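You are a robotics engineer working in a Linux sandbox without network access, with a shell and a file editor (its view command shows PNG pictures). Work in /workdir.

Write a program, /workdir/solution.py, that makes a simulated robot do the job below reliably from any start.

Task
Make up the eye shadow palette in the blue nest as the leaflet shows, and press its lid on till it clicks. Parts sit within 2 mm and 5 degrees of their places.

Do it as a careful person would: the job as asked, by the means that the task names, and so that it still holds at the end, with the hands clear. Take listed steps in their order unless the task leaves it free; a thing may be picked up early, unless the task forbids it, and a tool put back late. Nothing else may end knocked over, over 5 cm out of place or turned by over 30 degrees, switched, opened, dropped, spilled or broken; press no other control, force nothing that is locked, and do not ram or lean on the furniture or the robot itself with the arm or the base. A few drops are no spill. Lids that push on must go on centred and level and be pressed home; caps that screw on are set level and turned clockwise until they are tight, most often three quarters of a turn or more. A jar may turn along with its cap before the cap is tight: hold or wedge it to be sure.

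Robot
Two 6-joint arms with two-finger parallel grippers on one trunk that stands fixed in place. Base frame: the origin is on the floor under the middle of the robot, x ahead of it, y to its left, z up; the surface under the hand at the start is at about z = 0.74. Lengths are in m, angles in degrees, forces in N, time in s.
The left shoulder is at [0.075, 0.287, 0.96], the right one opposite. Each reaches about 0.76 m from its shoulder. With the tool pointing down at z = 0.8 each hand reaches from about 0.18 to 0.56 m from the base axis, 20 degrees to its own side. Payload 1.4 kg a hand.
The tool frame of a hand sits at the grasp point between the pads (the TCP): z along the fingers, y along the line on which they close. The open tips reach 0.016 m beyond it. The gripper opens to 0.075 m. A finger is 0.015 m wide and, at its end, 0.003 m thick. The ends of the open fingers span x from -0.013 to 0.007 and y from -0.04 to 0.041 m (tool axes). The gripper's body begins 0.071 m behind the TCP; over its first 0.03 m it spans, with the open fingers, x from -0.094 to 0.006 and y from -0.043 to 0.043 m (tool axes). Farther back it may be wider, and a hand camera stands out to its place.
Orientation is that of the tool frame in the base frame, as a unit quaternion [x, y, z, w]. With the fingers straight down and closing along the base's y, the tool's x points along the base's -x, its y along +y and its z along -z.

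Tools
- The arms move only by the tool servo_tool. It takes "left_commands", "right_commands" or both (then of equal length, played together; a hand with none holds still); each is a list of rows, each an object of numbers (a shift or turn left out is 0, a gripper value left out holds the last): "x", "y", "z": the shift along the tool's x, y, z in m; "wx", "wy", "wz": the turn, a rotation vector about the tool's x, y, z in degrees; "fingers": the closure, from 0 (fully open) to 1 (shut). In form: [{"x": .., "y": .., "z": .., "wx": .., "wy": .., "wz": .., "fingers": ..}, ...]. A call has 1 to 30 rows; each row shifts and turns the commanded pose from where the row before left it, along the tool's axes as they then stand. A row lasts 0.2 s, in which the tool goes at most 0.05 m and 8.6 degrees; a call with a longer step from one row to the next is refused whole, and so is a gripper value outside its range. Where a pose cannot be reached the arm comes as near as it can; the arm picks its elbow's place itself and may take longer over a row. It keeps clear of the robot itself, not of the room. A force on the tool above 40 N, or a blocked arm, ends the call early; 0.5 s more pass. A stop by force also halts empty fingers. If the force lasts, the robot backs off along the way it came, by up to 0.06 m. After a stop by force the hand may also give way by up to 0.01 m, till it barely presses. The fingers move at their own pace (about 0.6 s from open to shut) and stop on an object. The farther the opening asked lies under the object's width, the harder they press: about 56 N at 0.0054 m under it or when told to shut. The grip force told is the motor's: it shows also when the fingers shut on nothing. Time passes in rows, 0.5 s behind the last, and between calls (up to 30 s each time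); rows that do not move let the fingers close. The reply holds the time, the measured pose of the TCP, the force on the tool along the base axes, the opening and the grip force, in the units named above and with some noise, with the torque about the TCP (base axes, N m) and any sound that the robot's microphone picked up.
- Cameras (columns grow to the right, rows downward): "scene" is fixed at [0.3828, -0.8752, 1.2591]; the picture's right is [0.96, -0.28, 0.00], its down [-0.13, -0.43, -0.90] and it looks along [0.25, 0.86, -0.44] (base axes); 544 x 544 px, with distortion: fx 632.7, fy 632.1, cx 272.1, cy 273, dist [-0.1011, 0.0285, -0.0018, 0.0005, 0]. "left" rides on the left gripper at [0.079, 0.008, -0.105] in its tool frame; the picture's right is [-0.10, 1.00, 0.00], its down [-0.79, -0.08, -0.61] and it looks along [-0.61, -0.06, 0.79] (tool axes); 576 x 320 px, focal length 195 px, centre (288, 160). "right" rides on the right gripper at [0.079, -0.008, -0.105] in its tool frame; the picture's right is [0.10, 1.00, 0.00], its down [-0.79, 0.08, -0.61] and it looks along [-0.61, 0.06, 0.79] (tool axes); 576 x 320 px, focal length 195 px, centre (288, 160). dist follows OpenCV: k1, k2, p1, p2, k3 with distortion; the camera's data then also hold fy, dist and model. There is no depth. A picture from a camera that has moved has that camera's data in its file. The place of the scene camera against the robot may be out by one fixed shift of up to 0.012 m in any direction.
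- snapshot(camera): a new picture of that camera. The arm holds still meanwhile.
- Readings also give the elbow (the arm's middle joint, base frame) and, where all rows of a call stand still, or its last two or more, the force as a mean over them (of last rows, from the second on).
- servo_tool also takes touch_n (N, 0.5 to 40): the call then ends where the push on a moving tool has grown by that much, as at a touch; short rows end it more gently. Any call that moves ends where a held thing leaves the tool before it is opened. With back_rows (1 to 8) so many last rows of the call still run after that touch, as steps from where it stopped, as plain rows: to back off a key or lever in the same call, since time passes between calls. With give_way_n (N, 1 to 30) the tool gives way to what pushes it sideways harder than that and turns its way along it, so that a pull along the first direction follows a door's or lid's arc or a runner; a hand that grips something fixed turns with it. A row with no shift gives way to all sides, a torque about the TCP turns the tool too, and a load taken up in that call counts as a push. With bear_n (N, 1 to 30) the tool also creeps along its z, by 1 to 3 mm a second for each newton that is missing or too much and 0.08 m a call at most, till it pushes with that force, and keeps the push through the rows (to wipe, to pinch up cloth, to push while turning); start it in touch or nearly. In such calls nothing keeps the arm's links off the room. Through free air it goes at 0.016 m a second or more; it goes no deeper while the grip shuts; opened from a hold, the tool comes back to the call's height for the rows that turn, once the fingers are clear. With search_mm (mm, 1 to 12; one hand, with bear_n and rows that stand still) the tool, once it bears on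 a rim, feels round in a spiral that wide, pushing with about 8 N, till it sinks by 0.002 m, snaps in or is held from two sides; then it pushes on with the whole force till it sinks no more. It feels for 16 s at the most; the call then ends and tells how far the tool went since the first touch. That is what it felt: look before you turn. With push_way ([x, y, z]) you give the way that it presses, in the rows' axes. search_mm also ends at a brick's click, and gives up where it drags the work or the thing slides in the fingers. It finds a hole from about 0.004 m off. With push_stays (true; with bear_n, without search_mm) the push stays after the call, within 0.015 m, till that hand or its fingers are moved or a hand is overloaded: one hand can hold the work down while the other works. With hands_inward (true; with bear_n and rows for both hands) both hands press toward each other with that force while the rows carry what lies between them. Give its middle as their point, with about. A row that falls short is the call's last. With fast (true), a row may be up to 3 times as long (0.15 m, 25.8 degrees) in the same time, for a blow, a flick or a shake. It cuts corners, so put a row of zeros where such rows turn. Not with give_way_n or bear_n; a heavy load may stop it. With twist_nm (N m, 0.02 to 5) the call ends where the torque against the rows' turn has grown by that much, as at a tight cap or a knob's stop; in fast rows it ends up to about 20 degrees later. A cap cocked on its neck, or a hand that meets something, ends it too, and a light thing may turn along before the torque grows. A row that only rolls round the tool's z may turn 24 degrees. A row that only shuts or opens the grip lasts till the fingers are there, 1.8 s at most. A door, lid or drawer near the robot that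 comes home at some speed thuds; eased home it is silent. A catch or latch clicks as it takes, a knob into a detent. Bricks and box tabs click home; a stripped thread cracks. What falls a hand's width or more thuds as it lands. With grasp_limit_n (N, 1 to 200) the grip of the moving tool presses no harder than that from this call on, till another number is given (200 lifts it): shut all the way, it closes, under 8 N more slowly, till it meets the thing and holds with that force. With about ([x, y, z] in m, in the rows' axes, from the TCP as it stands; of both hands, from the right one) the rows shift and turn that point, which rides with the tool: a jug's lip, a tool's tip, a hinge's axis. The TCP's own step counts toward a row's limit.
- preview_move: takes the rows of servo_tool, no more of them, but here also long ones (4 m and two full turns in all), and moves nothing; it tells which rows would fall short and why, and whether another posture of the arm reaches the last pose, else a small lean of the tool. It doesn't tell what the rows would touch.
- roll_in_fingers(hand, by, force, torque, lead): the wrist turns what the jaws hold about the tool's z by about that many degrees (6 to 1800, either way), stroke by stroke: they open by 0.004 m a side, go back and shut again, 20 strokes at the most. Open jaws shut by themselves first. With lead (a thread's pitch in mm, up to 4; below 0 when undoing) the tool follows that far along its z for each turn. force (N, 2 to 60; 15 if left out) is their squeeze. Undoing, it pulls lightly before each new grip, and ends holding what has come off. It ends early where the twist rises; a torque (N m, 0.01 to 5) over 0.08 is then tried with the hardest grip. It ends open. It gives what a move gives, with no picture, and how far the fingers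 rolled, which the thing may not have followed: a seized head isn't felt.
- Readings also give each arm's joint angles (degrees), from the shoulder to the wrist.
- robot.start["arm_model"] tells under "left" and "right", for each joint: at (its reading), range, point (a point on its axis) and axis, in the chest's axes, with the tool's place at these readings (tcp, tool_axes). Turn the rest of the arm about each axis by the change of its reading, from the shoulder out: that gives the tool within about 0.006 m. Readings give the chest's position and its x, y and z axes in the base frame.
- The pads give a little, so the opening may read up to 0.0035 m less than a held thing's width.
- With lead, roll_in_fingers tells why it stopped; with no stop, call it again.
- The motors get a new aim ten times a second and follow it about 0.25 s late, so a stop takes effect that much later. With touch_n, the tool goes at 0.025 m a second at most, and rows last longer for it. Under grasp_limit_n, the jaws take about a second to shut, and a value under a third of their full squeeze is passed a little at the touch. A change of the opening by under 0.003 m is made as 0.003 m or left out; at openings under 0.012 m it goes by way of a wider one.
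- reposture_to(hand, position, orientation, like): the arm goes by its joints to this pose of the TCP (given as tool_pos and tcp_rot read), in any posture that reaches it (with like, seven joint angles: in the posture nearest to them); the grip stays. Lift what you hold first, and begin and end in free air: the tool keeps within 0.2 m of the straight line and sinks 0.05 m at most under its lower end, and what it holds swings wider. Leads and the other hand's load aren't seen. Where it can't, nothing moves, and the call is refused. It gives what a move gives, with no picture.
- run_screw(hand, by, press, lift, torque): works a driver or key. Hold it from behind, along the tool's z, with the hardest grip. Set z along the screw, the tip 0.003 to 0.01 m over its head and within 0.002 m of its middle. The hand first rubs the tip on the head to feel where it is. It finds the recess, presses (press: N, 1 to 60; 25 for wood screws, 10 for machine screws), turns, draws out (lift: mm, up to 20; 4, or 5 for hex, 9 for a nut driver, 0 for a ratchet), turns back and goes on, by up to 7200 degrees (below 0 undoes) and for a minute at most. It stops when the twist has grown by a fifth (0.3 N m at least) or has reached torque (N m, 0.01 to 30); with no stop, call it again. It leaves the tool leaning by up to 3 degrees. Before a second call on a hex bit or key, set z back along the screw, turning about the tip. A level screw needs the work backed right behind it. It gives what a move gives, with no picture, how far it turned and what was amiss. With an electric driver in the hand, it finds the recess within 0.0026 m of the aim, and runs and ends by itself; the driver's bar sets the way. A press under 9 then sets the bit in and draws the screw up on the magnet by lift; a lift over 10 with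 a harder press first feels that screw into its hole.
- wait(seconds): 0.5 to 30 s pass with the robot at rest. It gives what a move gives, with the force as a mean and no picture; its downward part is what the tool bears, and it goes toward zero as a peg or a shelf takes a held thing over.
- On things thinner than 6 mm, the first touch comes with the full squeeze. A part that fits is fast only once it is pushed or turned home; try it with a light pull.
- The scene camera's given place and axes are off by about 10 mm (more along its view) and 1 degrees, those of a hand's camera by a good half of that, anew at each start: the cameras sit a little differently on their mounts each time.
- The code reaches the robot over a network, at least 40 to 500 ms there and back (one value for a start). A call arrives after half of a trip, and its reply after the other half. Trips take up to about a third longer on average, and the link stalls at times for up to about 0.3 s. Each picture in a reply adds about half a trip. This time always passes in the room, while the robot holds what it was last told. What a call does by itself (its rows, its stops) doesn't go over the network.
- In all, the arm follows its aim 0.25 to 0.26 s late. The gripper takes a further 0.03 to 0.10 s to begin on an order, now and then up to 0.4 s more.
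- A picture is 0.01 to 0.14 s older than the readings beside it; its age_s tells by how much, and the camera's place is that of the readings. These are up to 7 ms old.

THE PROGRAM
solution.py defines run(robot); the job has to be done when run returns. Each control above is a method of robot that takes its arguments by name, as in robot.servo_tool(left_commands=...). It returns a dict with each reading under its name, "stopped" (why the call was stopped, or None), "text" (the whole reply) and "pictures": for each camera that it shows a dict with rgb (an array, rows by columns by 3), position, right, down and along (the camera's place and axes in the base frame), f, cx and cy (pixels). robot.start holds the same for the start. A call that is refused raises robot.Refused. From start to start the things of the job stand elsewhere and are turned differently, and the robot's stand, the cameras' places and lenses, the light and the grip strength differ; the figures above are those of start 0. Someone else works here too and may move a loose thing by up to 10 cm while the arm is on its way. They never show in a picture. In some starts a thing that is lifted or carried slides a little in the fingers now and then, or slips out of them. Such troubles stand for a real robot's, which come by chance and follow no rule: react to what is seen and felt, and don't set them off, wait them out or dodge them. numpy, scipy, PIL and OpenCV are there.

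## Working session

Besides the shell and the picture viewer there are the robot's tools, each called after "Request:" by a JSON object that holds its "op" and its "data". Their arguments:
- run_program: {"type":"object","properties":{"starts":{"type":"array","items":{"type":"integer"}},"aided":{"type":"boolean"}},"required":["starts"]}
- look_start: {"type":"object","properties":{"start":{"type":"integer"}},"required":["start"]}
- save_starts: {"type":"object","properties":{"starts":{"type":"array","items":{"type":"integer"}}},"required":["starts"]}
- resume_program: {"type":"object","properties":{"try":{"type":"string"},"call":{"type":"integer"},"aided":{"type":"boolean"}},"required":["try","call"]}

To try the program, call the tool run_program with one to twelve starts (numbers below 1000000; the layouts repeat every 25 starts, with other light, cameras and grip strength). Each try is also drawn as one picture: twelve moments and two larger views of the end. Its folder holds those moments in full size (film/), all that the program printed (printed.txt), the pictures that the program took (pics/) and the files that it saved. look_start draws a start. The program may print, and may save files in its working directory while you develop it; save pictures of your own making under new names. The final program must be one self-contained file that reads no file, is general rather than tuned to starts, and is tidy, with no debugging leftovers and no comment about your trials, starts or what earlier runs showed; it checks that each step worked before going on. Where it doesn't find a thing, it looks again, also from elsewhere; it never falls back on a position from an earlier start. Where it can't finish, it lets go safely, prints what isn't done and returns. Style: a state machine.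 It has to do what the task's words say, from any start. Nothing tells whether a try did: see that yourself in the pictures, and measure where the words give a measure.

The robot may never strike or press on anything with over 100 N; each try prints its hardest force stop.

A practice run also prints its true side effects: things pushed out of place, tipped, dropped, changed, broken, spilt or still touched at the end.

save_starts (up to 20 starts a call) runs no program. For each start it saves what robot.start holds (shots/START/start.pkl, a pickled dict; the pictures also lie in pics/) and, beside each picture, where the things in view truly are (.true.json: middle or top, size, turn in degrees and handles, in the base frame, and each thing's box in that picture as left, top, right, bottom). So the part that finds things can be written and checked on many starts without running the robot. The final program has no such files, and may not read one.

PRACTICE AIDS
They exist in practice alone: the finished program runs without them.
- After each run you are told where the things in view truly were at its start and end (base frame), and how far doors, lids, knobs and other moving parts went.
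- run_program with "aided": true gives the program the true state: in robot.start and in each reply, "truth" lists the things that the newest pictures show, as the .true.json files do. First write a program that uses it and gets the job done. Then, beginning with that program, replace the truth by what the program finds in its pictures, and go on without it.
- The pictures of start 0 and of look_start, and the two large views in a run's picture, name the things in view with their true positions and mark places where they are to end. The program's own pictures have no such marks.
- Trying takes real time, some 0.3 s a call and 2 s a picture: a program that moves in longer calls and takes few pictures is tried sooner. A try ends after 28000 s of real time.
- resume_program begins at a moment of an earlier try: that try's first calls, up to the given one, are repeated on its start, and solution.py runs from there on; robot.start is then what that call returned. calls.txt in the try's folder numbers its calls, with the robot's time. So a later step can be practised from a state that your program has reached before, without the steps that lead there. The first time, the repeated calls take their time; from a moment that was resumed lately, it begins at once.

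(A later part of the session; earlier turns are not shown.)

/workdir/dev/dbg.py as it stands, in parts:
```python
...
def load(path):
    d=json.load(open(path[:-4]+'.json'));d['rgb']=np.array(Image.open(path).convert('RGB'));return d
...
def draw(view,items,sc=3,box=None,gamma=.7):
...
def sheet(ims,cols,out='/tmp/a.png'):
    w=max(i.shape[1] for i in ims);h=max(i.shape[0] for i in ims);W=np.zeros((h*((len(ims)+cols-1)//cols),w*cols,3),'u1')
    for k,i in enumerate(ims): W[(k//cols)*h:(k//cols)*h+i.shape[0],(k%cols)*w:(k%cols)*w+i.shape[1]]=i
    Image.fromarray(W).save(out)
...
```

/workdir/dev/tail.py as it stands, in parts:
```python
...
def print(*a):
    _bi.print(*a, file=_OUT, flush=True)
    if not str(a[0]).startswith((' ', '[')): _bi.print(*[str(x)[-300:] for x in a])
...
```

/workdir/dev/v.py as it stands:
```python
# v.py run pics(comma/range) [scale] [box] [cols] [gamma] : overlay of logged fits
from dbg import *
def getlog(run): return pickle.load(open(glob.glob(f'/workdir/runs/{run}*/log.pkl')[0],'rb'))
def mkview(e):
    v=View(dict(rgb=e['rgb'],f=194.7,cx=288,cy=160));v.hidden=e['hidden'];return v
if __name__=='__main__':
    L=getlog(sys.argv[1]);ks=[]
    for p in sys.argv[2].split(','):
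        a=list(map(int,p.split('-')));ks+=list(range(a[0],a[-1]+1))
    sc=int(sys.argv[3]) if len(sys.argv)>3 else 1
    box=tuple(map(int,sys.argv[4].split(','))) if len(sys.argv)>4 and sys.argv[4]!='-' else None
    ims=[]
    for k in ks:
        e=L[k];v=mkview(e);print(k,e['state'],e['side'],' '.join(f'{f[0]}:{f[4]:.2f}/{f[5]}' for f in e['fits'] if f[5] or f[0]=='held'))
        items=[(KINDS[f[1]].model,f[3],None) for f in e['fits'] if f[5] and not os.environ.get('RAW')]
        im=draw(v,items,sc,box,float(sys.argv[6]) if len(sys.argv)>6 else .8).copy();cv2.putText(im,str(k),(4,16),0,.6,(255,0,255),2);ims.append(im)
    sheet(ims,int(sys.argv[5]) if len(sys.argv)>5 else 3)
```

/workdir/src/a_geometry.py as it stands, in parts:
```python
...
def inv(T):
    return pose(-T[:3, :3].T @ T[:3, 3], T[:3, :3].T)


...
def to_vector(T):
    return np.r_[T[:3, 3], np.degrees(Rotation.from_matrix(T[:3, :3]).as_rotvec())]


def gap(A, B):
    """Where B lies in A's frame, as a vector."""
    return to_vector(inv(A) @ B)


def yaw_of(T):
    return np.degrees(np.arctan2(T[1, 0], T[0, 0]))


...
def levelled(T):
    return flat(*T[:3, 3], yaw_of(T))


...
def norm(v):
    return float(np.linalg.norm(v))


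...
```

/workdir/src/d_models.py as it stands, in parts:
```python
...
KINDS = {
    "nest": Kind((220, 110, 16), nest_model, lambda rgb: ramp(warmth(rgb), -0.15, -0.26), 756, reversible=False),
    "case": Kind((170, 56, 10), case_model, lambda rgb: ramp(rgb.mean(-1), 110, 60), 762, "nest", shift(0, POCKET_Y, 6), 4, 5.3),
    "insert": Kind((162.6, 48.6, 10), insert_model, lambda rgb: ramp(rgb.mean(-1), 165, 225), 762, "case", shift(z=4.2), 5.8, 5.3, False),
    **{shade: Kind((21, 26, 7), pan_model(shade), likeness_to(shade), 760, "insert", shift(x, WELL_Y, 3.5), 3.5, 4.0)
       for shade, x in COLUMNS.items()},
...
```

View /tmp/a.png

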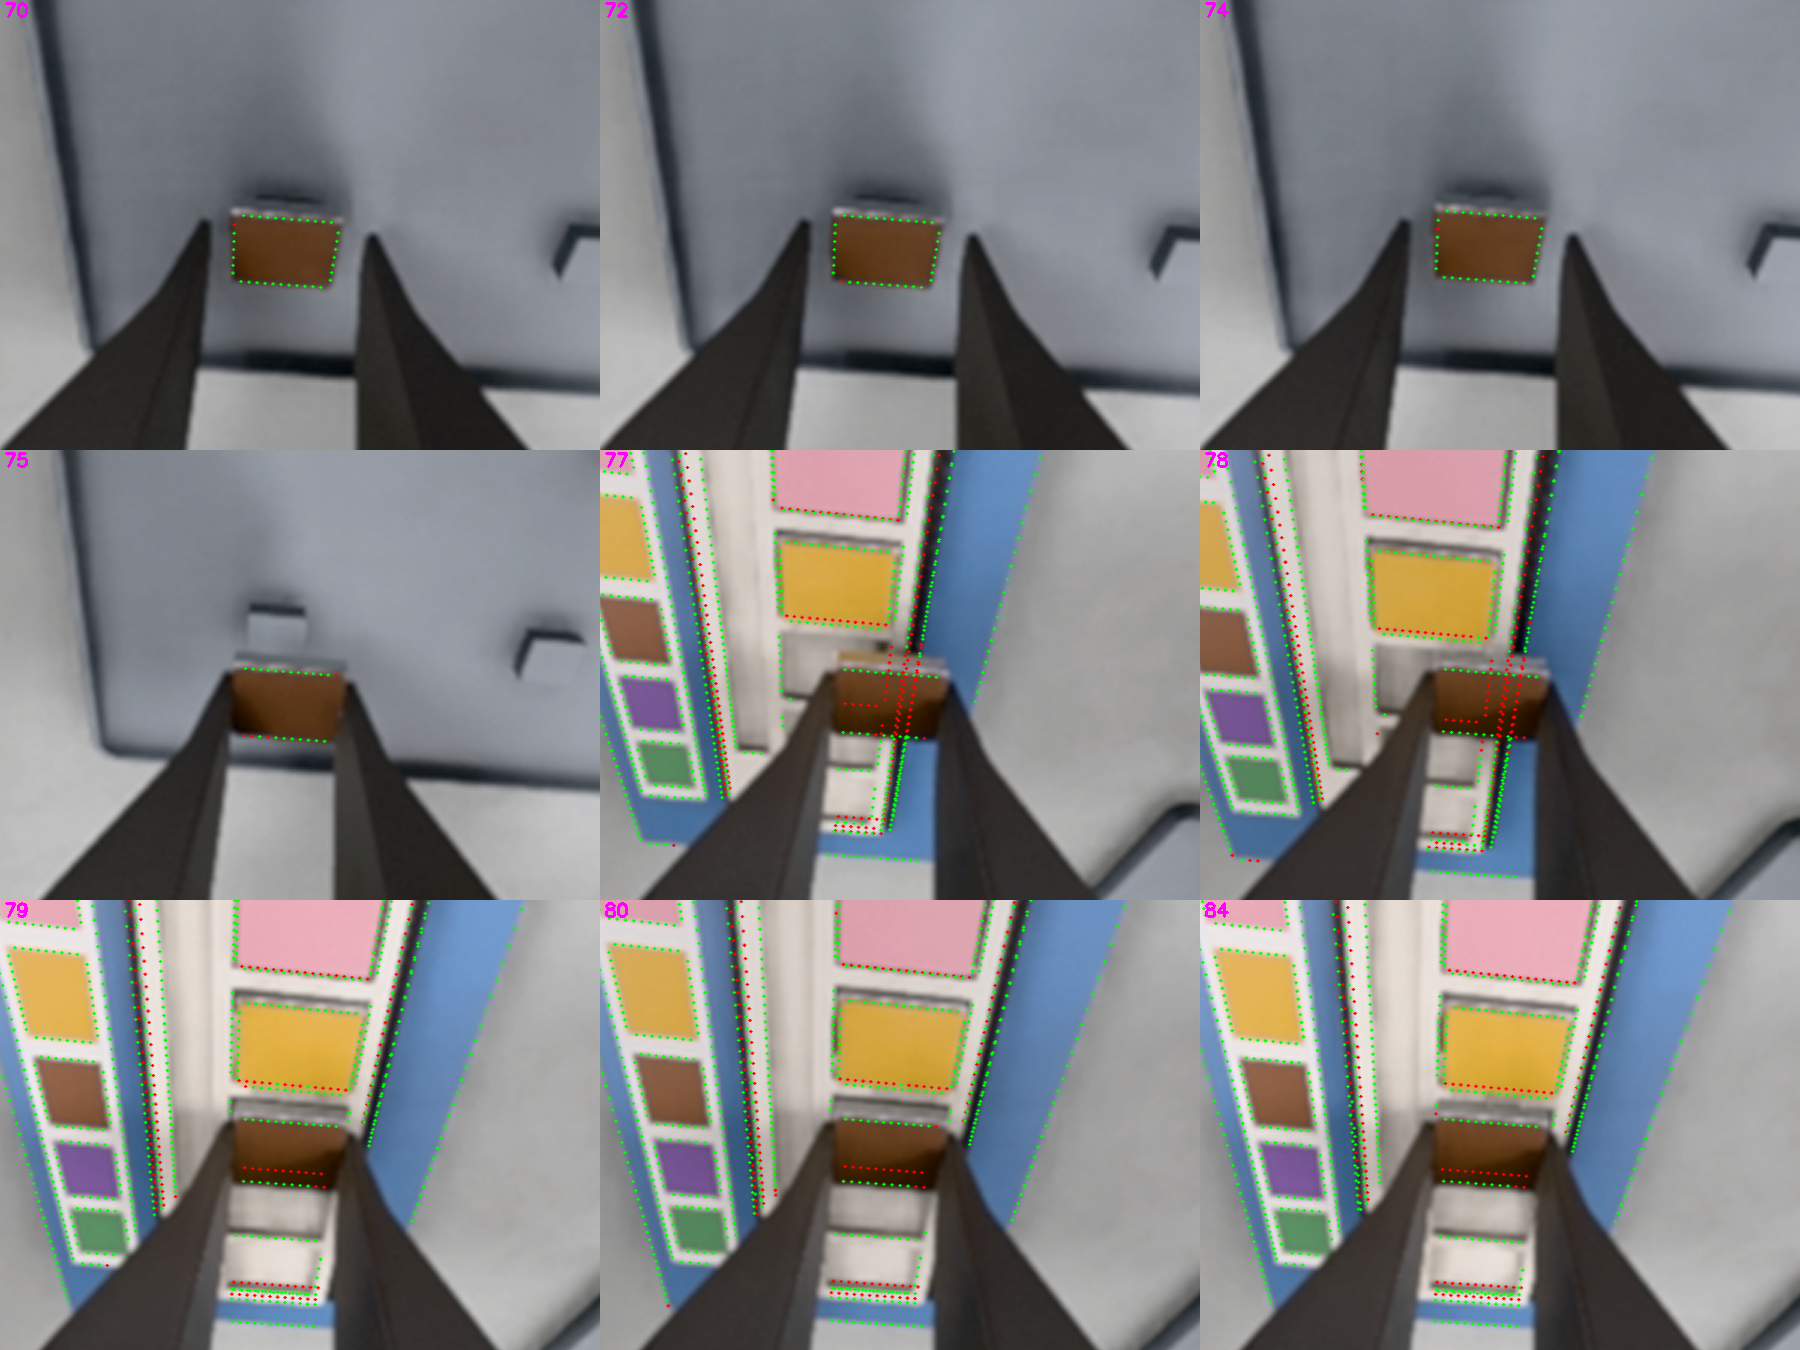

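```bash
cd /workdir/dev; cat dbg.py | head -40; cat > t25.py <<'E'
# t25.py run name k0 k1 : world pose (guess) and found pose of a thing per picture, with truth
from v import *
L=getlog(sys.argv[1]);name=sys.argv[2]
for k in range(int(sys.argv[3]),min(int(sys.argv[4])+1,len(L))):
    e=L[k]
    for f in e['fits']:
        if f[1]==name and f[5]:
            G=e['cam']@f[2];F=e['cam']@f[3]
            d=lambda T:np.r_[T[:3,3],gap(levelled(T),T)[3:5],yaw_of(T)]
            print(k,e['state'],f[0],'%.2f/%d'%(f[4],f[5]),'guess',d(G),'found',d(F),'dist %.0f'%norm(f[3][:3,3]))
E
python t25.py 036_start20 pink 0 50; python t25.py 036_start20 purple 140 156
```

```text
import sys,os,pickle,json,glob,time
import numpy as np, cv2
from PIL import Image
np.set_printoptions(precision=2,suppress=True,linewidth=170)
for _f in sorted(glob.glob('/workdir/src/*.py')): exec(compile(open(_f).read(),_f,'exec'),globals())
def load(path):
    d=json.load(open(path[:-4]+'.json'));d['rgb']=np.array(Image.open(path).convert('RGB'));return d
def campose(d):
    R=np.array([d['right'],d['down'],d['along']]).T;u,_,v=np.linalg.svd(R);return pose(np.array(d['position'])*1e3,u@v)
def draw(view,items,sc=3,box=None,gamma=.7):
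    "items: (model,T,mask)"
    im=cv2.resize((255*np.clip(view.rgb/255,0,1)**gamma).astype('u1'),None,fx=sc,fy=sc,interpolation=cv2.INTER_CUBIC)
    for model,T,mask in items:
        tr=Trace(view,model,T,view.hidden if mask is None else mask)
        if not len(tr.uv): continue
        o,h=tr.nearest(1.5)
        for p,a,b in zip(tr.uv,o,h):
            cv2.circle(im,tuple(int(round(v*16)) for v in (p+.5)*sc-.5),16,(0,255,0) if abs(a)<.8 and b>.5 else (255,0,0),-1,cv2.LINE_AA,4)
    if box is not None: x,y,w,h=box;im=im[y*sc:(y+h)*sc,x*sc:(x+w)*sc]
    return im
def sheet(ims,cols,out='/tmp/a.png'):
    w=max(i.shape[1] for i in ims);h=max(i.shape[0] for i in ims);W=np.zeros((h*((len(ims)+cols-1)//cols),w*cols,3),'u1')
    for k,i in enumerate(ims): W[(k//cols)*h:(k//cols)*h+i.shape[0],(k%cols)*w:(k%cols)*w+i.shape[1]]=i
    Image.fromarray(W).save(out)
def TRACE(*a): pass
5 search applicator pink 1.00/22 guess [ 497.97 -346.73  762.07   -1.28   -1.18   95.52] found [ 496.28 -346.31  767.47    0.13   -0.91   85.92] dist 270
6 search applicator pink 1.00/27 guess [ 492.34 -352.33  761.96    0.74    0.66   89.98] found [ 491.72 -353.4   764.12    2.29    0.46   89.95] dist 247
7 search applicator pink 1.00/15 guess [ 491.74 -350.01  764.57    1.15    0.33   89.8 ] found [ 489.71 -351.17  764.3    -0.11    1.26   90.34] dist 317
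8 search applicator pink 1.00/19 guess [ 493.91 -353.48  760.47    0.7     0.4    89.99] found [ 492.94 -355.11  759.52    0.48   -0.45   90.16] dist 209
30 approach cream pink 1.00/14 guess [ 493.58 -353.29  759.52   -0.1     0.03   90.71] found [ 493.17 -354.17  760.48   -0.01    0.05   90.58] dist 224
31 approach cream pink 1.00/13 guess [ 492.2  -353.25  759.6     0.04   -0.04   90.7 ] found [ 492.18 -353.85  759.9     0.07   -0.06   90.63] dist 210
32 approach cream pink 1.00/13 guess [ 492.42 -352.69  759.99   -0.      0.     90.68] found [ 492.38 -353.13  760.32    0.     -0.02   90.89] dist 207
33 approach cream pink 1.00/13 guess [ 491.94 -354.13  759.64   -0.03   -0.02   90.65] found [ 491.98 -354.67  759.68   -0.1    -0.02   91.06] dist 198
34 approach cream pink 1.00/12 guess [ 491.74 -353.06  759.78    0.01   -0.     90.65] found [ 491.75 -354.06  760.39    0.04   -0.04   90.81] dist 196
42 approach pink pink 1.00/35 guess [ 491.08 -353.54  759.97    0.     -0.     90.63] found [ 490.93 -355.8   760.71    0.02    0.12   90.7 ] dist 167
43 approach pink pink 1.00/37 guess [ 491.07 -353.61  759.97    0.     -0.     90.64] found [ 491.02 -354.07  760.25    0.     -0.05   90.54] dist 152
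44 approach pink pink 1.00/37 guess [ 491.05 -353.62  759.97    0.     -0.     90.61] found [ 490.93 -353.81  759.73    0.08   -0.01   90.54] dist 145
45 approach pink pink 1.00/41 guess [ 491.12 -353.57  759.99    0.     -0.     90.65] found [ 491.11 -353.53  758.48   -0.05   -0.27   90.75] dist 137
46 grasp pink held 0.91/22 guess [ 487.68 -353.21  786.64    0.88    0.05   90.65] found [ 487.64 -354.    785.87    0.96    0.26   90.54] dist 136
47 bring pink held 0.51/13 guess [368.63 -67.62 794.64  -0.37   0.68  22.8 ] found [369.23 -67.36 794.48  -0.27   0.7   22.7 ] dist 135
47 bring pink held 0.84/22 guess [368.63 -67.62 794.64  -0.37   0.68  22.8 ] found [368.91 -67.5  793.25  -0.43   9.8   22.34] dist 136
48 bring pink held 1.00/25 guess [364.15 -49.44 782.12   0.48   0.15  23.41] found [364.28 -49.41 782.57   0.46   0.06  23.45] dist 135
49 bring pink held 0.91/23 guess [366.12 -49.03 774.19   0.08  -0.16  22.94] found [366.4  -48.93 774.47  -0.02  -0.22  23.05] dist 136
50 bring pink held 0.96/24 guess [371.1  -63.69 770.26  -0.23  -0.18  22.82] found [372.04 -63.24 769.11  -0.39   0.05  22.93] dist 139
144 approach purple purple 1.00/35 guess [ 490.78 -421.67  759.9    -0.     -0.     90.65] found [ 490.99 -423.67  760.      0.03    0.15   90.7 ] dist 162
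145 approach purple purple 1.00/37 guess [ 490.72 -421.78  759.9    -0.     -0.     90.66] found [ 490.38 -422.21  759.09    0.01    0.13   90.68] dist 150
146 approach purple purple 1.00/29 guess [ 490.69 -421.81  759.9    -0.     -0.     90.66] found [ 490.96 -421.61  759.51    0.03    0.22   90.75] dist 153
147 approach purple purple 0.06/2 guess [ 490.7  -421.78  759.91   -0.     -0.     90.67] found [ 490.62 -420.89  759.27    0.01    0.05   90.66] dist 143
148 search purple purple 1.00/21 guess [ 479.24 -424.42  760.39   -0.16    0.24   79.91] found [ 479.23 -425.47  760.73   -1.51    0.77   88.28] dist 274
149 approach purple purple 0.25/8 guess [ 478.21 -423.1   759.81   -0.75    0.37   88.51] found [ 475.72 -424.97  759.99   -0.63   -0.47   88.72] dist 168
150 search purple purple 1.00/18 guess [ 478.7  -424.76  759.57   -0.08    0.26   79.91] found [ 477.21 -425.16  762.     -2.1     1.11   87.04] dist 280
151 approach purple purple 0.28/9 guess [ 477.53 -422.68  760.2    -1.15    0.83   87.34] found [ 474.75 -423.76  762.34   -0.88   -0.06   87.35] dist 169
152 search purple purple 1.00/20 guess [ 479.26 -424.59  760.16   -0.16    0.24   79.92] found [ 476.95 -424.99  763.8    -2.49    1.16   86.84] dist 277
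153 approach purple purple 0.29/9 guess [ 477.16 -422.85  760.41   -1.38    0.89   87.06] found [ 475.34 -424.36  761.69   -1.42   -1.     87.59] dist 170
154 search purple purple 1.00/18 guess [ 478.89 -424.18  759.79   -0.1     0.21   79.99] found [ 477.78 -424.9   761.67   -2.58    0.75   87.64] dist 282
155 approach purple purple 0.29/9 guess [ 477.76 -423.    759.93   -1.51    0.57   88.03] found [ 475.01 -424.01  762.68   -1.45   -1.02   87.7 ] dist 167
156 search purple purple 1.00/18 guess [ 478.45 -424.16  759.84   -0.03    0.2    79.87] found [ 477.11 -424.87  761.96   -2.31    0.42   86.35] dist 279
```

```bash
cd /workdir/dev; RAW=1 python v.py 036_start20 144-151 3 188,50,200,150 4; grep -n "" ../runs/036_start20/calls.txt | sed -n 344,358p | cut -c1-250
```

```text
144 approach purple right purple:1.00/35 green:1.00/33 applicator:0.98/65
145 approach purple right purple:1.00/37 green:1.00/43 applicator:0.98/70
146 approach purple right purple:1.00/29 green:1.00/65 applicator:0.98/65
147 approach purple right purple:0.06/2 green:1.00/73 applicator:0.95/67
148 search purple right green:1.00/12 applicator:1.00/29 purple:1.00/21
149 approach purple right purple:0.25/8 green:1.00/57 applicator:0.82/50
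150 search purple right green:1.00/12 applicator:1.00/54 purple:1.00/18
151 approach purple right purple:0.28/9 green:1.00/54 applicator:0.88/51
344:344 684.5 s snapshot
345:345 690.4 s servo_tool
346:346 690.6 s snapshot
347:347 693.3 s servo_tool
348:348 693.5 s snapshot
349:349 696.2 s servo_tool
350:350 696.4 s snapshot
351:351 700.8 s servo_tool
352:352 704.0 s servo_tool
353:353 704.2 s snapshot
354:354 709.6 s servo_tool
355:355 709.8 s snapshot
356:356 714.8 s servo_tool
357:357 715.0 s snapshot
358:358 719.9 s servo_tool
```

View /tmp/a.png

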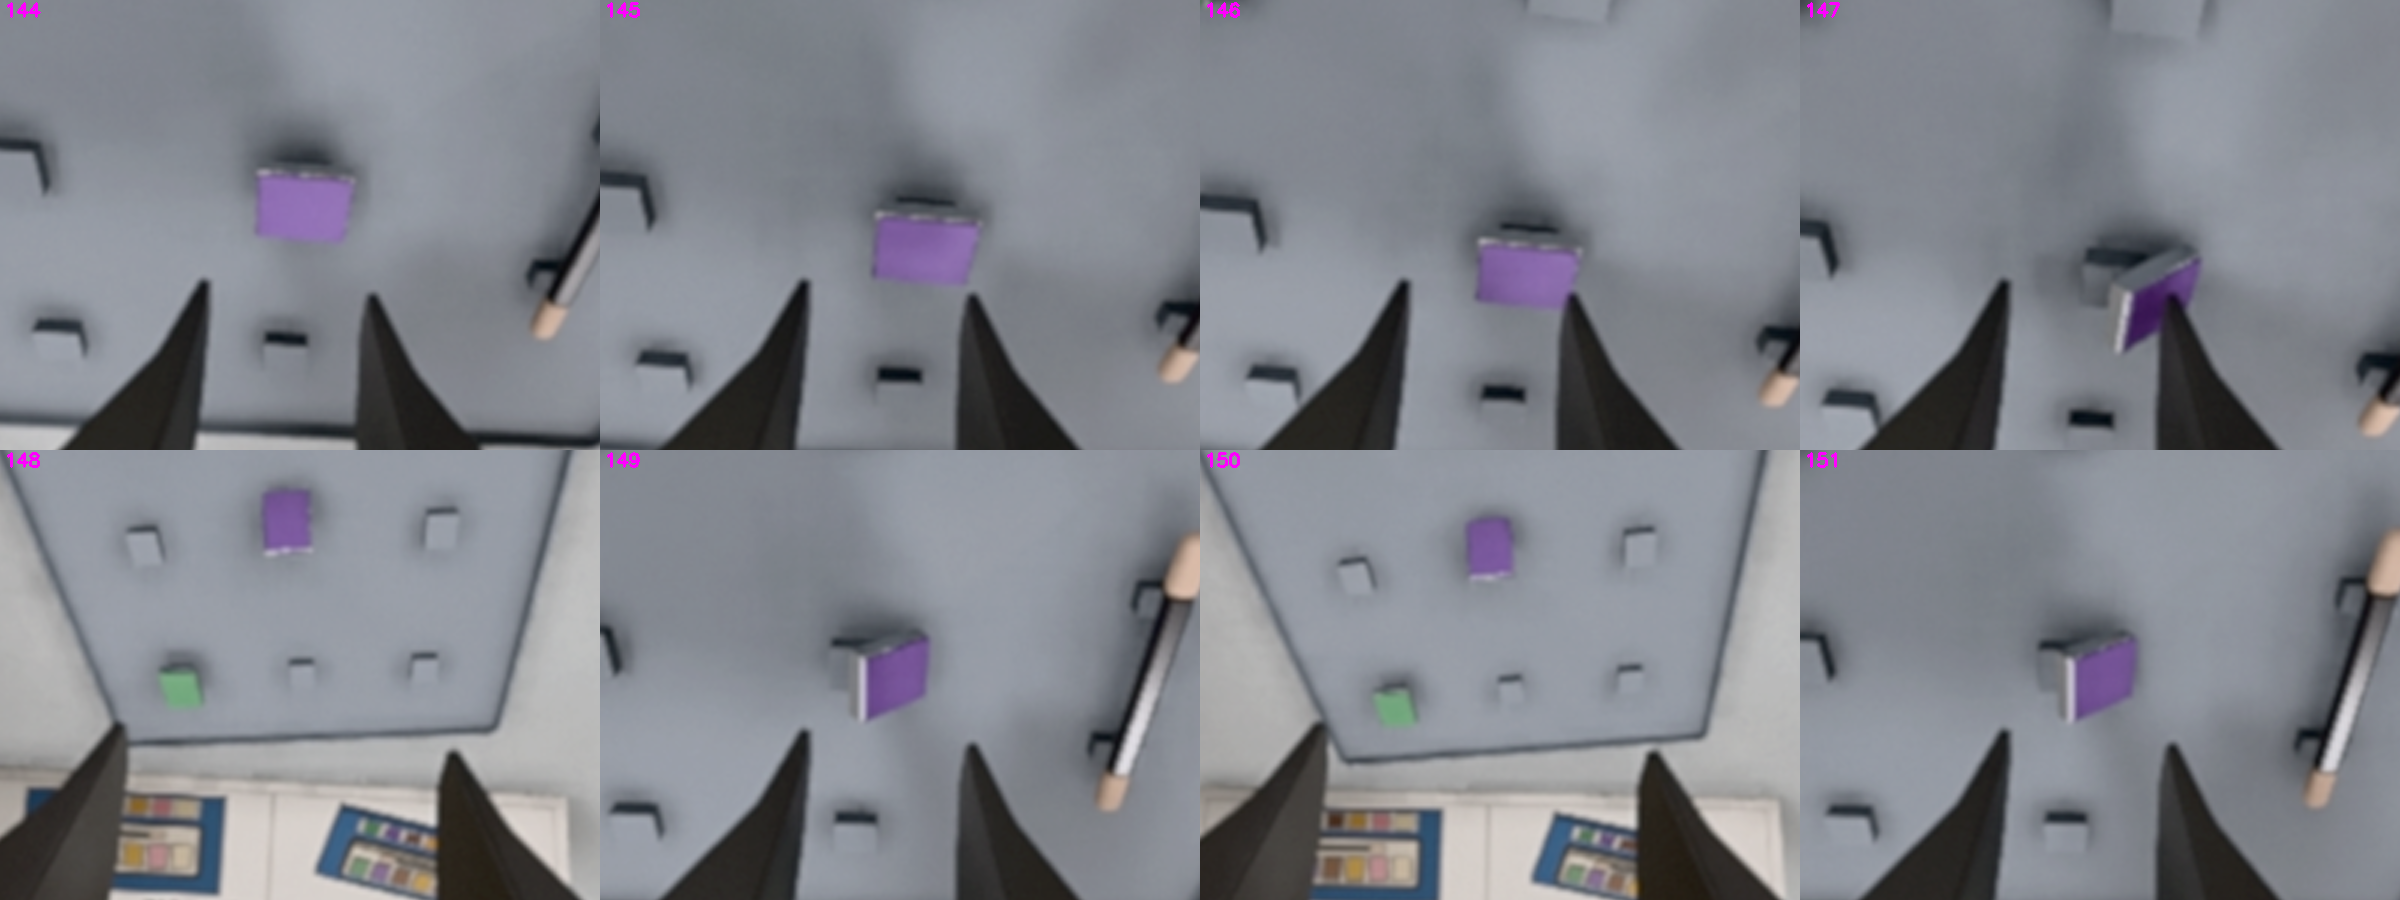

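```bash
cd /workdir/dev; cat t24.py; python t24.py 036_start20 92 112;  python t24.py 036_start20 132 148; grep -n "" ../runs/036_start20/calls.txt | sed -n 225,250p | cut -c1-250; cat ../runs/036_start20/printed.txt | tail -30
```

```text
from v import *
L=getlog(sys.argv[1])
for k in range(int(sys.argv[2]),int(sys.argv[3])):
    e=L[k];tool=e['cam']@inv(e['mount']);print(k,e['state'],e['side'],'q',e['q'],'lee %.1f'%leeway(e['q']),'tip',(tool@TIP)[:3,3],'read',(forward(e['side'],e['q'])@TIP)[:3,3],'tilt %.0f'%tilt_of(tool@DOWN))
92 put_aside brown right q [  7.14  40.94  93.76  38.64   0.15 -12.21] lee 49.4 tip [ 443.06 -245.53  770.33] read [ 452.01 -241.03  770.41] tilt 6
93 put_aside brown right q [  7.04  41.58  93.31  39.19  -0.05 -11.74] lee 48.8 tip [ 442.15 -246.8   767.81] read [ 450.62 -242.91  767.88] tilt 5
94 inspect brown right q [  7.04  41.58  93.31  39.19  -0.05 -11.74] lee 48.8 tip [ 442.62 -247.14  767.99] read [ 450.62 -242.91  767.88] tilt 5
95 inspect brown right q [43.18 42.75 76.89 59.47  0.3  51.6 ] lee 28.5 tip [385.73 -41.99 828.51] read [388.12 -38.07 828.2 ] tilt 1
96 inspect brown right q [ 31.55  34.14  88.81  56.18 -11.2  -96.36] lee 21.6 tip [399.   -82.18 833.14] read [409.91 -76.29 834.6 ] tilt 12
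97 inspect brown right q [43.55 43.53 76.23 59.79  0.26 51.23] lee 28.2 tip [384.14 -40.3  825.8 ] read [386.54 -35.76 825.4 ] tilt 1
98 approach brown right q [  6.19  44.93  82.65  50.61   0.54 -10.56] lee 37.4 tip [ 449.49 -251.45  787.68] read [ 458.68 -246.9   787.81] tilt 1
99 search brown right q [  6.17  18.05  92.79  56.41  -0.09 -10.2 ] lee 31.6 tip [ 415.17 -257.81  918.74] read [ 423.47 -253.15  920.59] tilt 12
100 search brown right q [ 3.54 53.92 60.96 51.74 -0.06 -7.81] lee 36.3 tip [ 548.51 -266.9   807.42] read [ 556.45 -263.49  807.63] tilt 12
101 approach brown right q [ 3.2  68.85 37.24 72.61  0.33 -8.14] lee 9.8 tip [ 532.08 -268.53  788.87] read [ 539.35 -265.89  788.  ] tilt 1
102 approach brown right q [ 3.2  71.23 37.72 69.72  0.67 -8.13] lee 10.2 tip [ 533.85 -267.74  765.52] read [ 542.36 -264.69  765.21] tilt 0
103 approach brown right q [ 3.49 70.64 40.71 66.69  1.07 -8.32] lee 13.2 tip [ 533.86 -263.9   757.21] read [ 542.82 -260.77  756.91] tilt 1
104 approach brown right q [ 3.59 71.27 40.47 66.07  1.16 -7.86] lee 12.9 tip [ 535.91 -263.09  752.56] read [ 544.48 -259.84  752.31] tilt 1
105 approach brown right q [ 3.73 72.46 39.08 66.85  0.98 -8.22] lee 11.5 tip [ 535.13 -262.22  748.75] read [ 543.62 -259.    748.31] tilt 1
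106 approach brown right q [ 3.85 71.73 40.66 66.27  0.67 -8.1 ] lee 13.1 tip [ 532.24 -263.16  748.44] read [ 540.86 -259.29  747.91] tilt 1
107 approach brown right q [ 3.8  71.53 41.58 65.89  0.7  -7.93] lee 14.1 tip [ 530.07 -263.31  746.64] read [ 538.56 -259.89  745.9 ] tilt 1
108 approach brown right q [ 3.68 71.84 41.24 66.14  0.84 -7.93] lee 13.7 tip [ 529.69 -263.68  745.61] read [ 538.1  -260.45  744.9 ] tilt 1
109 approach brown right q [ 3.67 72.9  39.55 67.36  0.79 -8.03] lee 12.0 tip [ 529.09 -263.59  744.22] read [ 537.44 -260.68  743.4 ] tilt 0
110 grasp brown right q [ 3.71 71.41 36.59 72.05  0.58 -8.41] lee 9.2 tip [ 528.3  -263.42  770.27] read [ 536.47 -260.84  769.5 ] tilt 0
111 bring brown right q [ 33.66  57.36  59.75  62.65   0.52 -15.72] lee 25.3 tip [417.68 -48.4  788.54] read [424.08 -41.24 788.  ] tilt 1
132 inspect brown right q [44.38 43.31 79.34 58.28  0.06 50.97] lee 29.7 tip [373.17 -43.94 815.46] read [375.31 -38.97 814.8 ] tilt 2
133 approach brown right q [  7.97  42.06  91.11  47.14   0.87 -11.75] lee 40.9 tip [ 417.59 -242.03  776.62] read [ 426.88 -236.77  776.4 ] tilt 2
134 approach brown right q [  7.73  44.54  93.25  43.     0.84 -12.08] lee 45.0 tip [ 414.46 -243.53  752.93] read [ 422.75 -238.8   751.7 ] tilt 2
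135 approach brown right q [  7.69  44.56  92.37  42.14   1.35 -11.95] lee 45.9 tip [ 424.25 -240.57  754.41] read [ 432.3  -236.2   753.61] tilt 0
136 approach brown right q [  7.9   46.03  92.67  40.31   0.99 -12.49] lee 47.7 tip [ 424.65 -240.12  743.06] read [ 432.93 -235.49  742.2 ] tilt 0
137 grasp brown right q [  7.81  42.77  91.51  45.3    1.09 -12.4 ] lee 42.7 tip [ 422.2  -241.35  770.11] read [ 430.28 -236.19  769.5 ] tilt 0
138 bring brown right q [ 33.82  55.5   60.78  62.67   0.9  -15.76] lee 25.3 tip [417.57 -46.51 798.5 ] read [422.4  -39.33 798.2 ] tilt 0
139 bring brown right q [ 36.34  50.89  73.16  49.13  -0.01 -17.89] lee 38.9 tip [409.34 -31.34 778.98] read [414.71 -22.29 779.81] tilt 6
140 bring brown right q [ 36.44  52.49  72.56  47.99  -0.52 -18.54] lee 40.0 tip [411.59 -29.11 768.99] read [418.03 -20.38 769.82] tilt 6
141 bring brown right q [ 34.58  52.04  73.47  47.46  -0.18 -16.47] lee 40.5 tip [418.71 -42.66 769.22] read [425.32 -33.74 769.52] tilt 6
142 bring brown right q [ 34.36  52.35  73.21  47.15  -0.42 -16.46] lee 40.8 tip [421.44 -43.15 768.09] read [428.42 -34.66 768.13] tilt 6
143 inspect brown right q [ 34.36  50.33  70.64  52.61  -0.63 -16.23] lee 35.4 tip [419.73 -45.44 794.52] read [426.36 -37.05 794.6 ] tilt 6
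144 approach purple right q [-12.88  48.43  74.41  58.83   7.69  98.04] lee 20.0 tip [ 494.71 -417.91  792.13] read [ 498.83 -419.64  792.35] tilt 7
145 approach purple right q [-13.47  50.26  74.91  55.87   8.56  99.07] lee 18.9 tip [ 499.2  -418.75  775.5 ] read [ 503.67 -422.55  776.08] tilt 8
146 approach purple right q [-14.29  49.38  76.95  53.1    8.65  99.7 ] lee 18.3 tip [ 500.78 -424.73  774.15] read [ 505.14 -429.33  774.58] tilt 8
147 approach purple right q [-14.24  50.01  78.71  50.98   8.69  99.91] lee 18.1 tip [ 497.2  -423.43  761.16] read [ 501.97 -428.01  762.68] tilt 8
225:225 444.8 s snapshot
226:226 448.6 s servo_tool
227:227 448.8 s snapshot
228:228 453.5 s servo_tool
229:229 453.7 s snapshot
230:230 457.4 s servo_tool
231:231 458.8 s servo_tool
232:232 461.1 s servo_tool
233:233 461.3 s snapshot
234:234 461.8 s snapshot
235:235 468.0 s servo_tool
236:236 468.2 s snapshot
237:237 474.7 s servo_tool
238:238 474.9 s snapshot
239:239 481.4 s servo_tool
240:240 481.6 s snapshot
241:241 487.8 s servo_tool
242:242 488.0 s snapshot
243:243 490.9 s servo_tool
244:244 491.1 s snapshot
245:245 494.6 s servo_tool
246:246 494.8 s snapshot
247:247 497.8 s servo_tool
248:248 498.1 s snapshot
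249:249 501.0 s servo_tool
250:250 501.3 s snapshot
Stopped: too many tries to reach the purple
Not done: purple, green, applicator, lid, pressing the lid on
```

```bash
cd /workdir; for f in runs/0{2[6-9],3*}_*/dev.txt; do grep -H -e "left the fingers" -e STOP $f | cut -c1-170; done; cat > dev/t26.py <<'E'
# t26.py runs : changes of the held pose between pictures
from v import *
for f in sorted(sum([glob.glob(f'/workdir/runs/{r}*/log.pkl') for r in sys.argv[1:]],[])):
    L=pickle.load(open(f,'rb'))
    for k,e in enumerate(L):
        h=[x for x in e['fits'] if x[0]=='held']
        if len(h)>1 and h[1][4]>=max(.7,h[0][4]+.25):
            A=e['mount']@h[1][2];B=e['mount']@h[1][3]
            d=np.r_[B[:3,3]-A[:3,3],to_vector(B@inv(A))[3:]]
            print(f.split('/')[3],k,e['state'],'%.2f %.2f'%(h[0][4],h[1][4]),d)
E
cd dev; python t26.py 035 036
```

```text
runs/028_start8/dev.txt:   STOP 55 stopped in row 9 (left hand): the held thing left the tool; the commanded pose is now the measured one
runs/028_start8/dev.txt:The insert left the fingers.
runs/032_start12/dev.txt:   STOP 90 stopped in row 11 (right hand): the held thing left the tool; the commanded pose is now the measured one
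runs/032_start12/dev.txt:The cream left the fingers.
runs/032_start12/dev.txt:   STOP 169 stopped in row 8 (right hand): the held thing left the tool; the commanded pose is now the measured one
runs/032_start12/dev.txt:The cream left the fingers.
runs/036_start15/dev.txt:   STOP 66 stopped in row 4 (left hand): the held thing left the tool; the commanded pose is now the measured one
runs/036_start20/dev.txt:   STOP 70 stopped in row 3 (left hand): the force on the tool passed its limit at 40 N (the readings are from after the stop); the commanded pos
runs/036_start23/dev.txt:   STOP 55 stopped in row 7 (left hand): the held thing left the tool; the commanded pose is now the measured one
runs/036_start23/dev.txt:The insert left the fingers.
runs/036_start3/dev.txt:   STOP 40 stopped in row 7 (left hand): the held thing left the tool; the commanded pose is now the measured one
runs/036_start3/dev.txt:The case left the fingers.
035_start19 119 bring applicator 0.38 0.92 [ -2.6   -2.32  -6.71   1.39 -12.18   2.51]
035_start19 122 bring applicator 0.43 1.00 [ -0.78  -2.61  -8.31   2.65 -14.25   3.86]
036_start10 137 grasp cream 0.55 0.95 [  3.54   0.05  -6.67   0.25 -19.92   0.24]
036_start10 138 put_aside cream 0.52 1.00 [-1.07 -0.01  2.52  0.85 16.84 -0.38]
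036_start10 145 bring cream 0.53 0.79 [  1.02   0.1   -4.73  -0.23 -15.07  -0.13]
036_start10 146 bring cream 0.53 0.86 [-0.57 -0.04  1.97  0.84  9.76 -0.38]
036_start11 38 bring cream 0.65 1.00 [ -1.25  -0.01  -2.42  -0.25 -14.95  -0.2 ]
036_start11 51 bring cream 0.51 0.76 [ 1.09 -0.01  0.53 -0.44 -3.94  0.19]
036_start13 84 bring brown 0.56 0.95 [  3.01  -0.06  -7.83  -0.14 -19.17   0.28]
036_start13 85 put_aside brown 0.52 1.00 [-1.33  0.02  2.7   0.09 16.19 -0.11]
036_start13 93 bring brown 0.53 0.96 [  1.53  -0.05  -4.94  -0.13 -14.77   0.12]
036_start13 94 put_aside brown 0.50 1.00 [-0.7   0.03  2.84 -0.26 13.27 -0.41]
036_start16 42 bring cream 0.51 1.00 [-1.18 -0.   -1.47 -0.14 -7.99 -0.01]
036_start16 43 bring cream 0.53 1.00 [  1.4   -0.09 -10.49   0.03 -36.92  -0.27]
036_start16 87 bring gold 0.52 1.00 [-0.19  0.    0.72 -0.91  6.77  0.52]
036_start16 115 bring purple 0.66 1.00 [  0.03  -0.05  -6.47   0.05 -30.03   0.22]
036_start16 119 bring purple 0.71 1.00 [ 0.39  0.03  4.41  0.84 17.73 -0.17]
036_start16 132 put_aside purple 0.50 0.92 [-0.8  -0.01  0.22  0.71  9.66 -0.12]
036_start16 160 bring green 0.69 0.96 [-0.1  -0.03  1.35 -0.24  6.31  0.19]
036_start16 204 bring gold 0.53 0.88 [  2.78   0.15  -5.61  -0.27 -14.89   0.01]
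036_start16 205 bring gold 0.53 1.00 [-0.97 -0.06  2.78 -0.15 13.51 -0.38]
036_start17 97 bring purple 0.53 1.00 [-1.08 -0.02 -1.69 -0.38 -8.74  0.48]
036_start17 98 bring purple 0.53 1.00 [ -0.56  -0.05  -2.35  -0.23 -13.28   0.11]
036_start17 99 bring purple 0.51 1.00 [ 0.79  0.09  4.07 -1.03 15.34  0.09]
036_start17 102 bring purple 0.53 1.00 [-1.06 -0.03 -1.77  0.69 -7.75 -0.84]
036_start18 93 bring purple 0.55 0.95 [-0.24 -0.01 -1.57  0.38 -7.26  0.15]
036_start20 47 bring pink 0.51 0.84 [-0.33  0.02  1.38  0.01  9.13  0.37]
036_start20 58 bring gold 0.51 1.00 [-0.03  0.    1.58  0.41  7.3   0.39]
036_start20 76 bring brown 0.51 0.96 [-0.42  0.02  1.    0.35  8.29  0.18]
036_start20 111 bring brown 0.47 1.00 [-0.74  0.02  0.58  0.18  9.55  0.43]
036_start20 138 bring brown 0.47 0.84 [-0.77  0.01  0.4  -0.64  9.06  0.29]
036_start23 145 bring applicator 0.45 0.75 [ 1.72 -0.71  4.83  4.52 14.68  0.47]
036_start23 147 bring applicator 0.72 0.97 [ 2.53  0.48 -2.24  3.22  5.86 -2.53]
036_start3 127 put_aside purple 0.55 1.00 [-0.44 -0.01  0.41  0.45  7.83 -0.18]
036_start3 141 bring purple 0.73 1.00 [  3.86   0.26  -9.46  -0.97 -21.99   0.76]
036_start3 142 bring purple 0.45 1.00 [-1.58 -0.06  2.7   0.44 15.95  0.2 ]
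```

```bash
cd /workdir/dev; cat > w.py <<'E'
# w.py run:pics ... : raw crops round the fingers (SC, BOX, COLS env)
from v import *
ims=[];sc=int(os.environ.get('SC',4));box=tuple(map(int,os.environ.get('BOX','238,110,100,80').split(',')))
for a in sys.argv[1:]:
    r,ps=a.split(':');L=getlog(r)
    for p in ps.split(','):
        b=list(map(int,p.split('-')))
        for k in range(b[0],b[-1]+1):
            e=L[k];v=mkview(e)
            items=[(KINDS[f[1]].model,f[3],None) for f in e['fits'] if f[0]=='held'][-1:] if os.environ.get('FIT') else []
            im=draw(v,items,sc,box,.7).copy();cv2.putText(im,r.split('start')[1]+':'+str(k)+' '+e['state'][:6],(4,16),0,.6,(255,0,255),2);ims.append(im)
sheet(ims,int(os.environ.get('COLS',5)))
E
python w.py 036_start10:135-139 036_start13:82-86 036_start16:40-44 036_start17:96-100 036_start20:45-49
```

```text
(no output)
```

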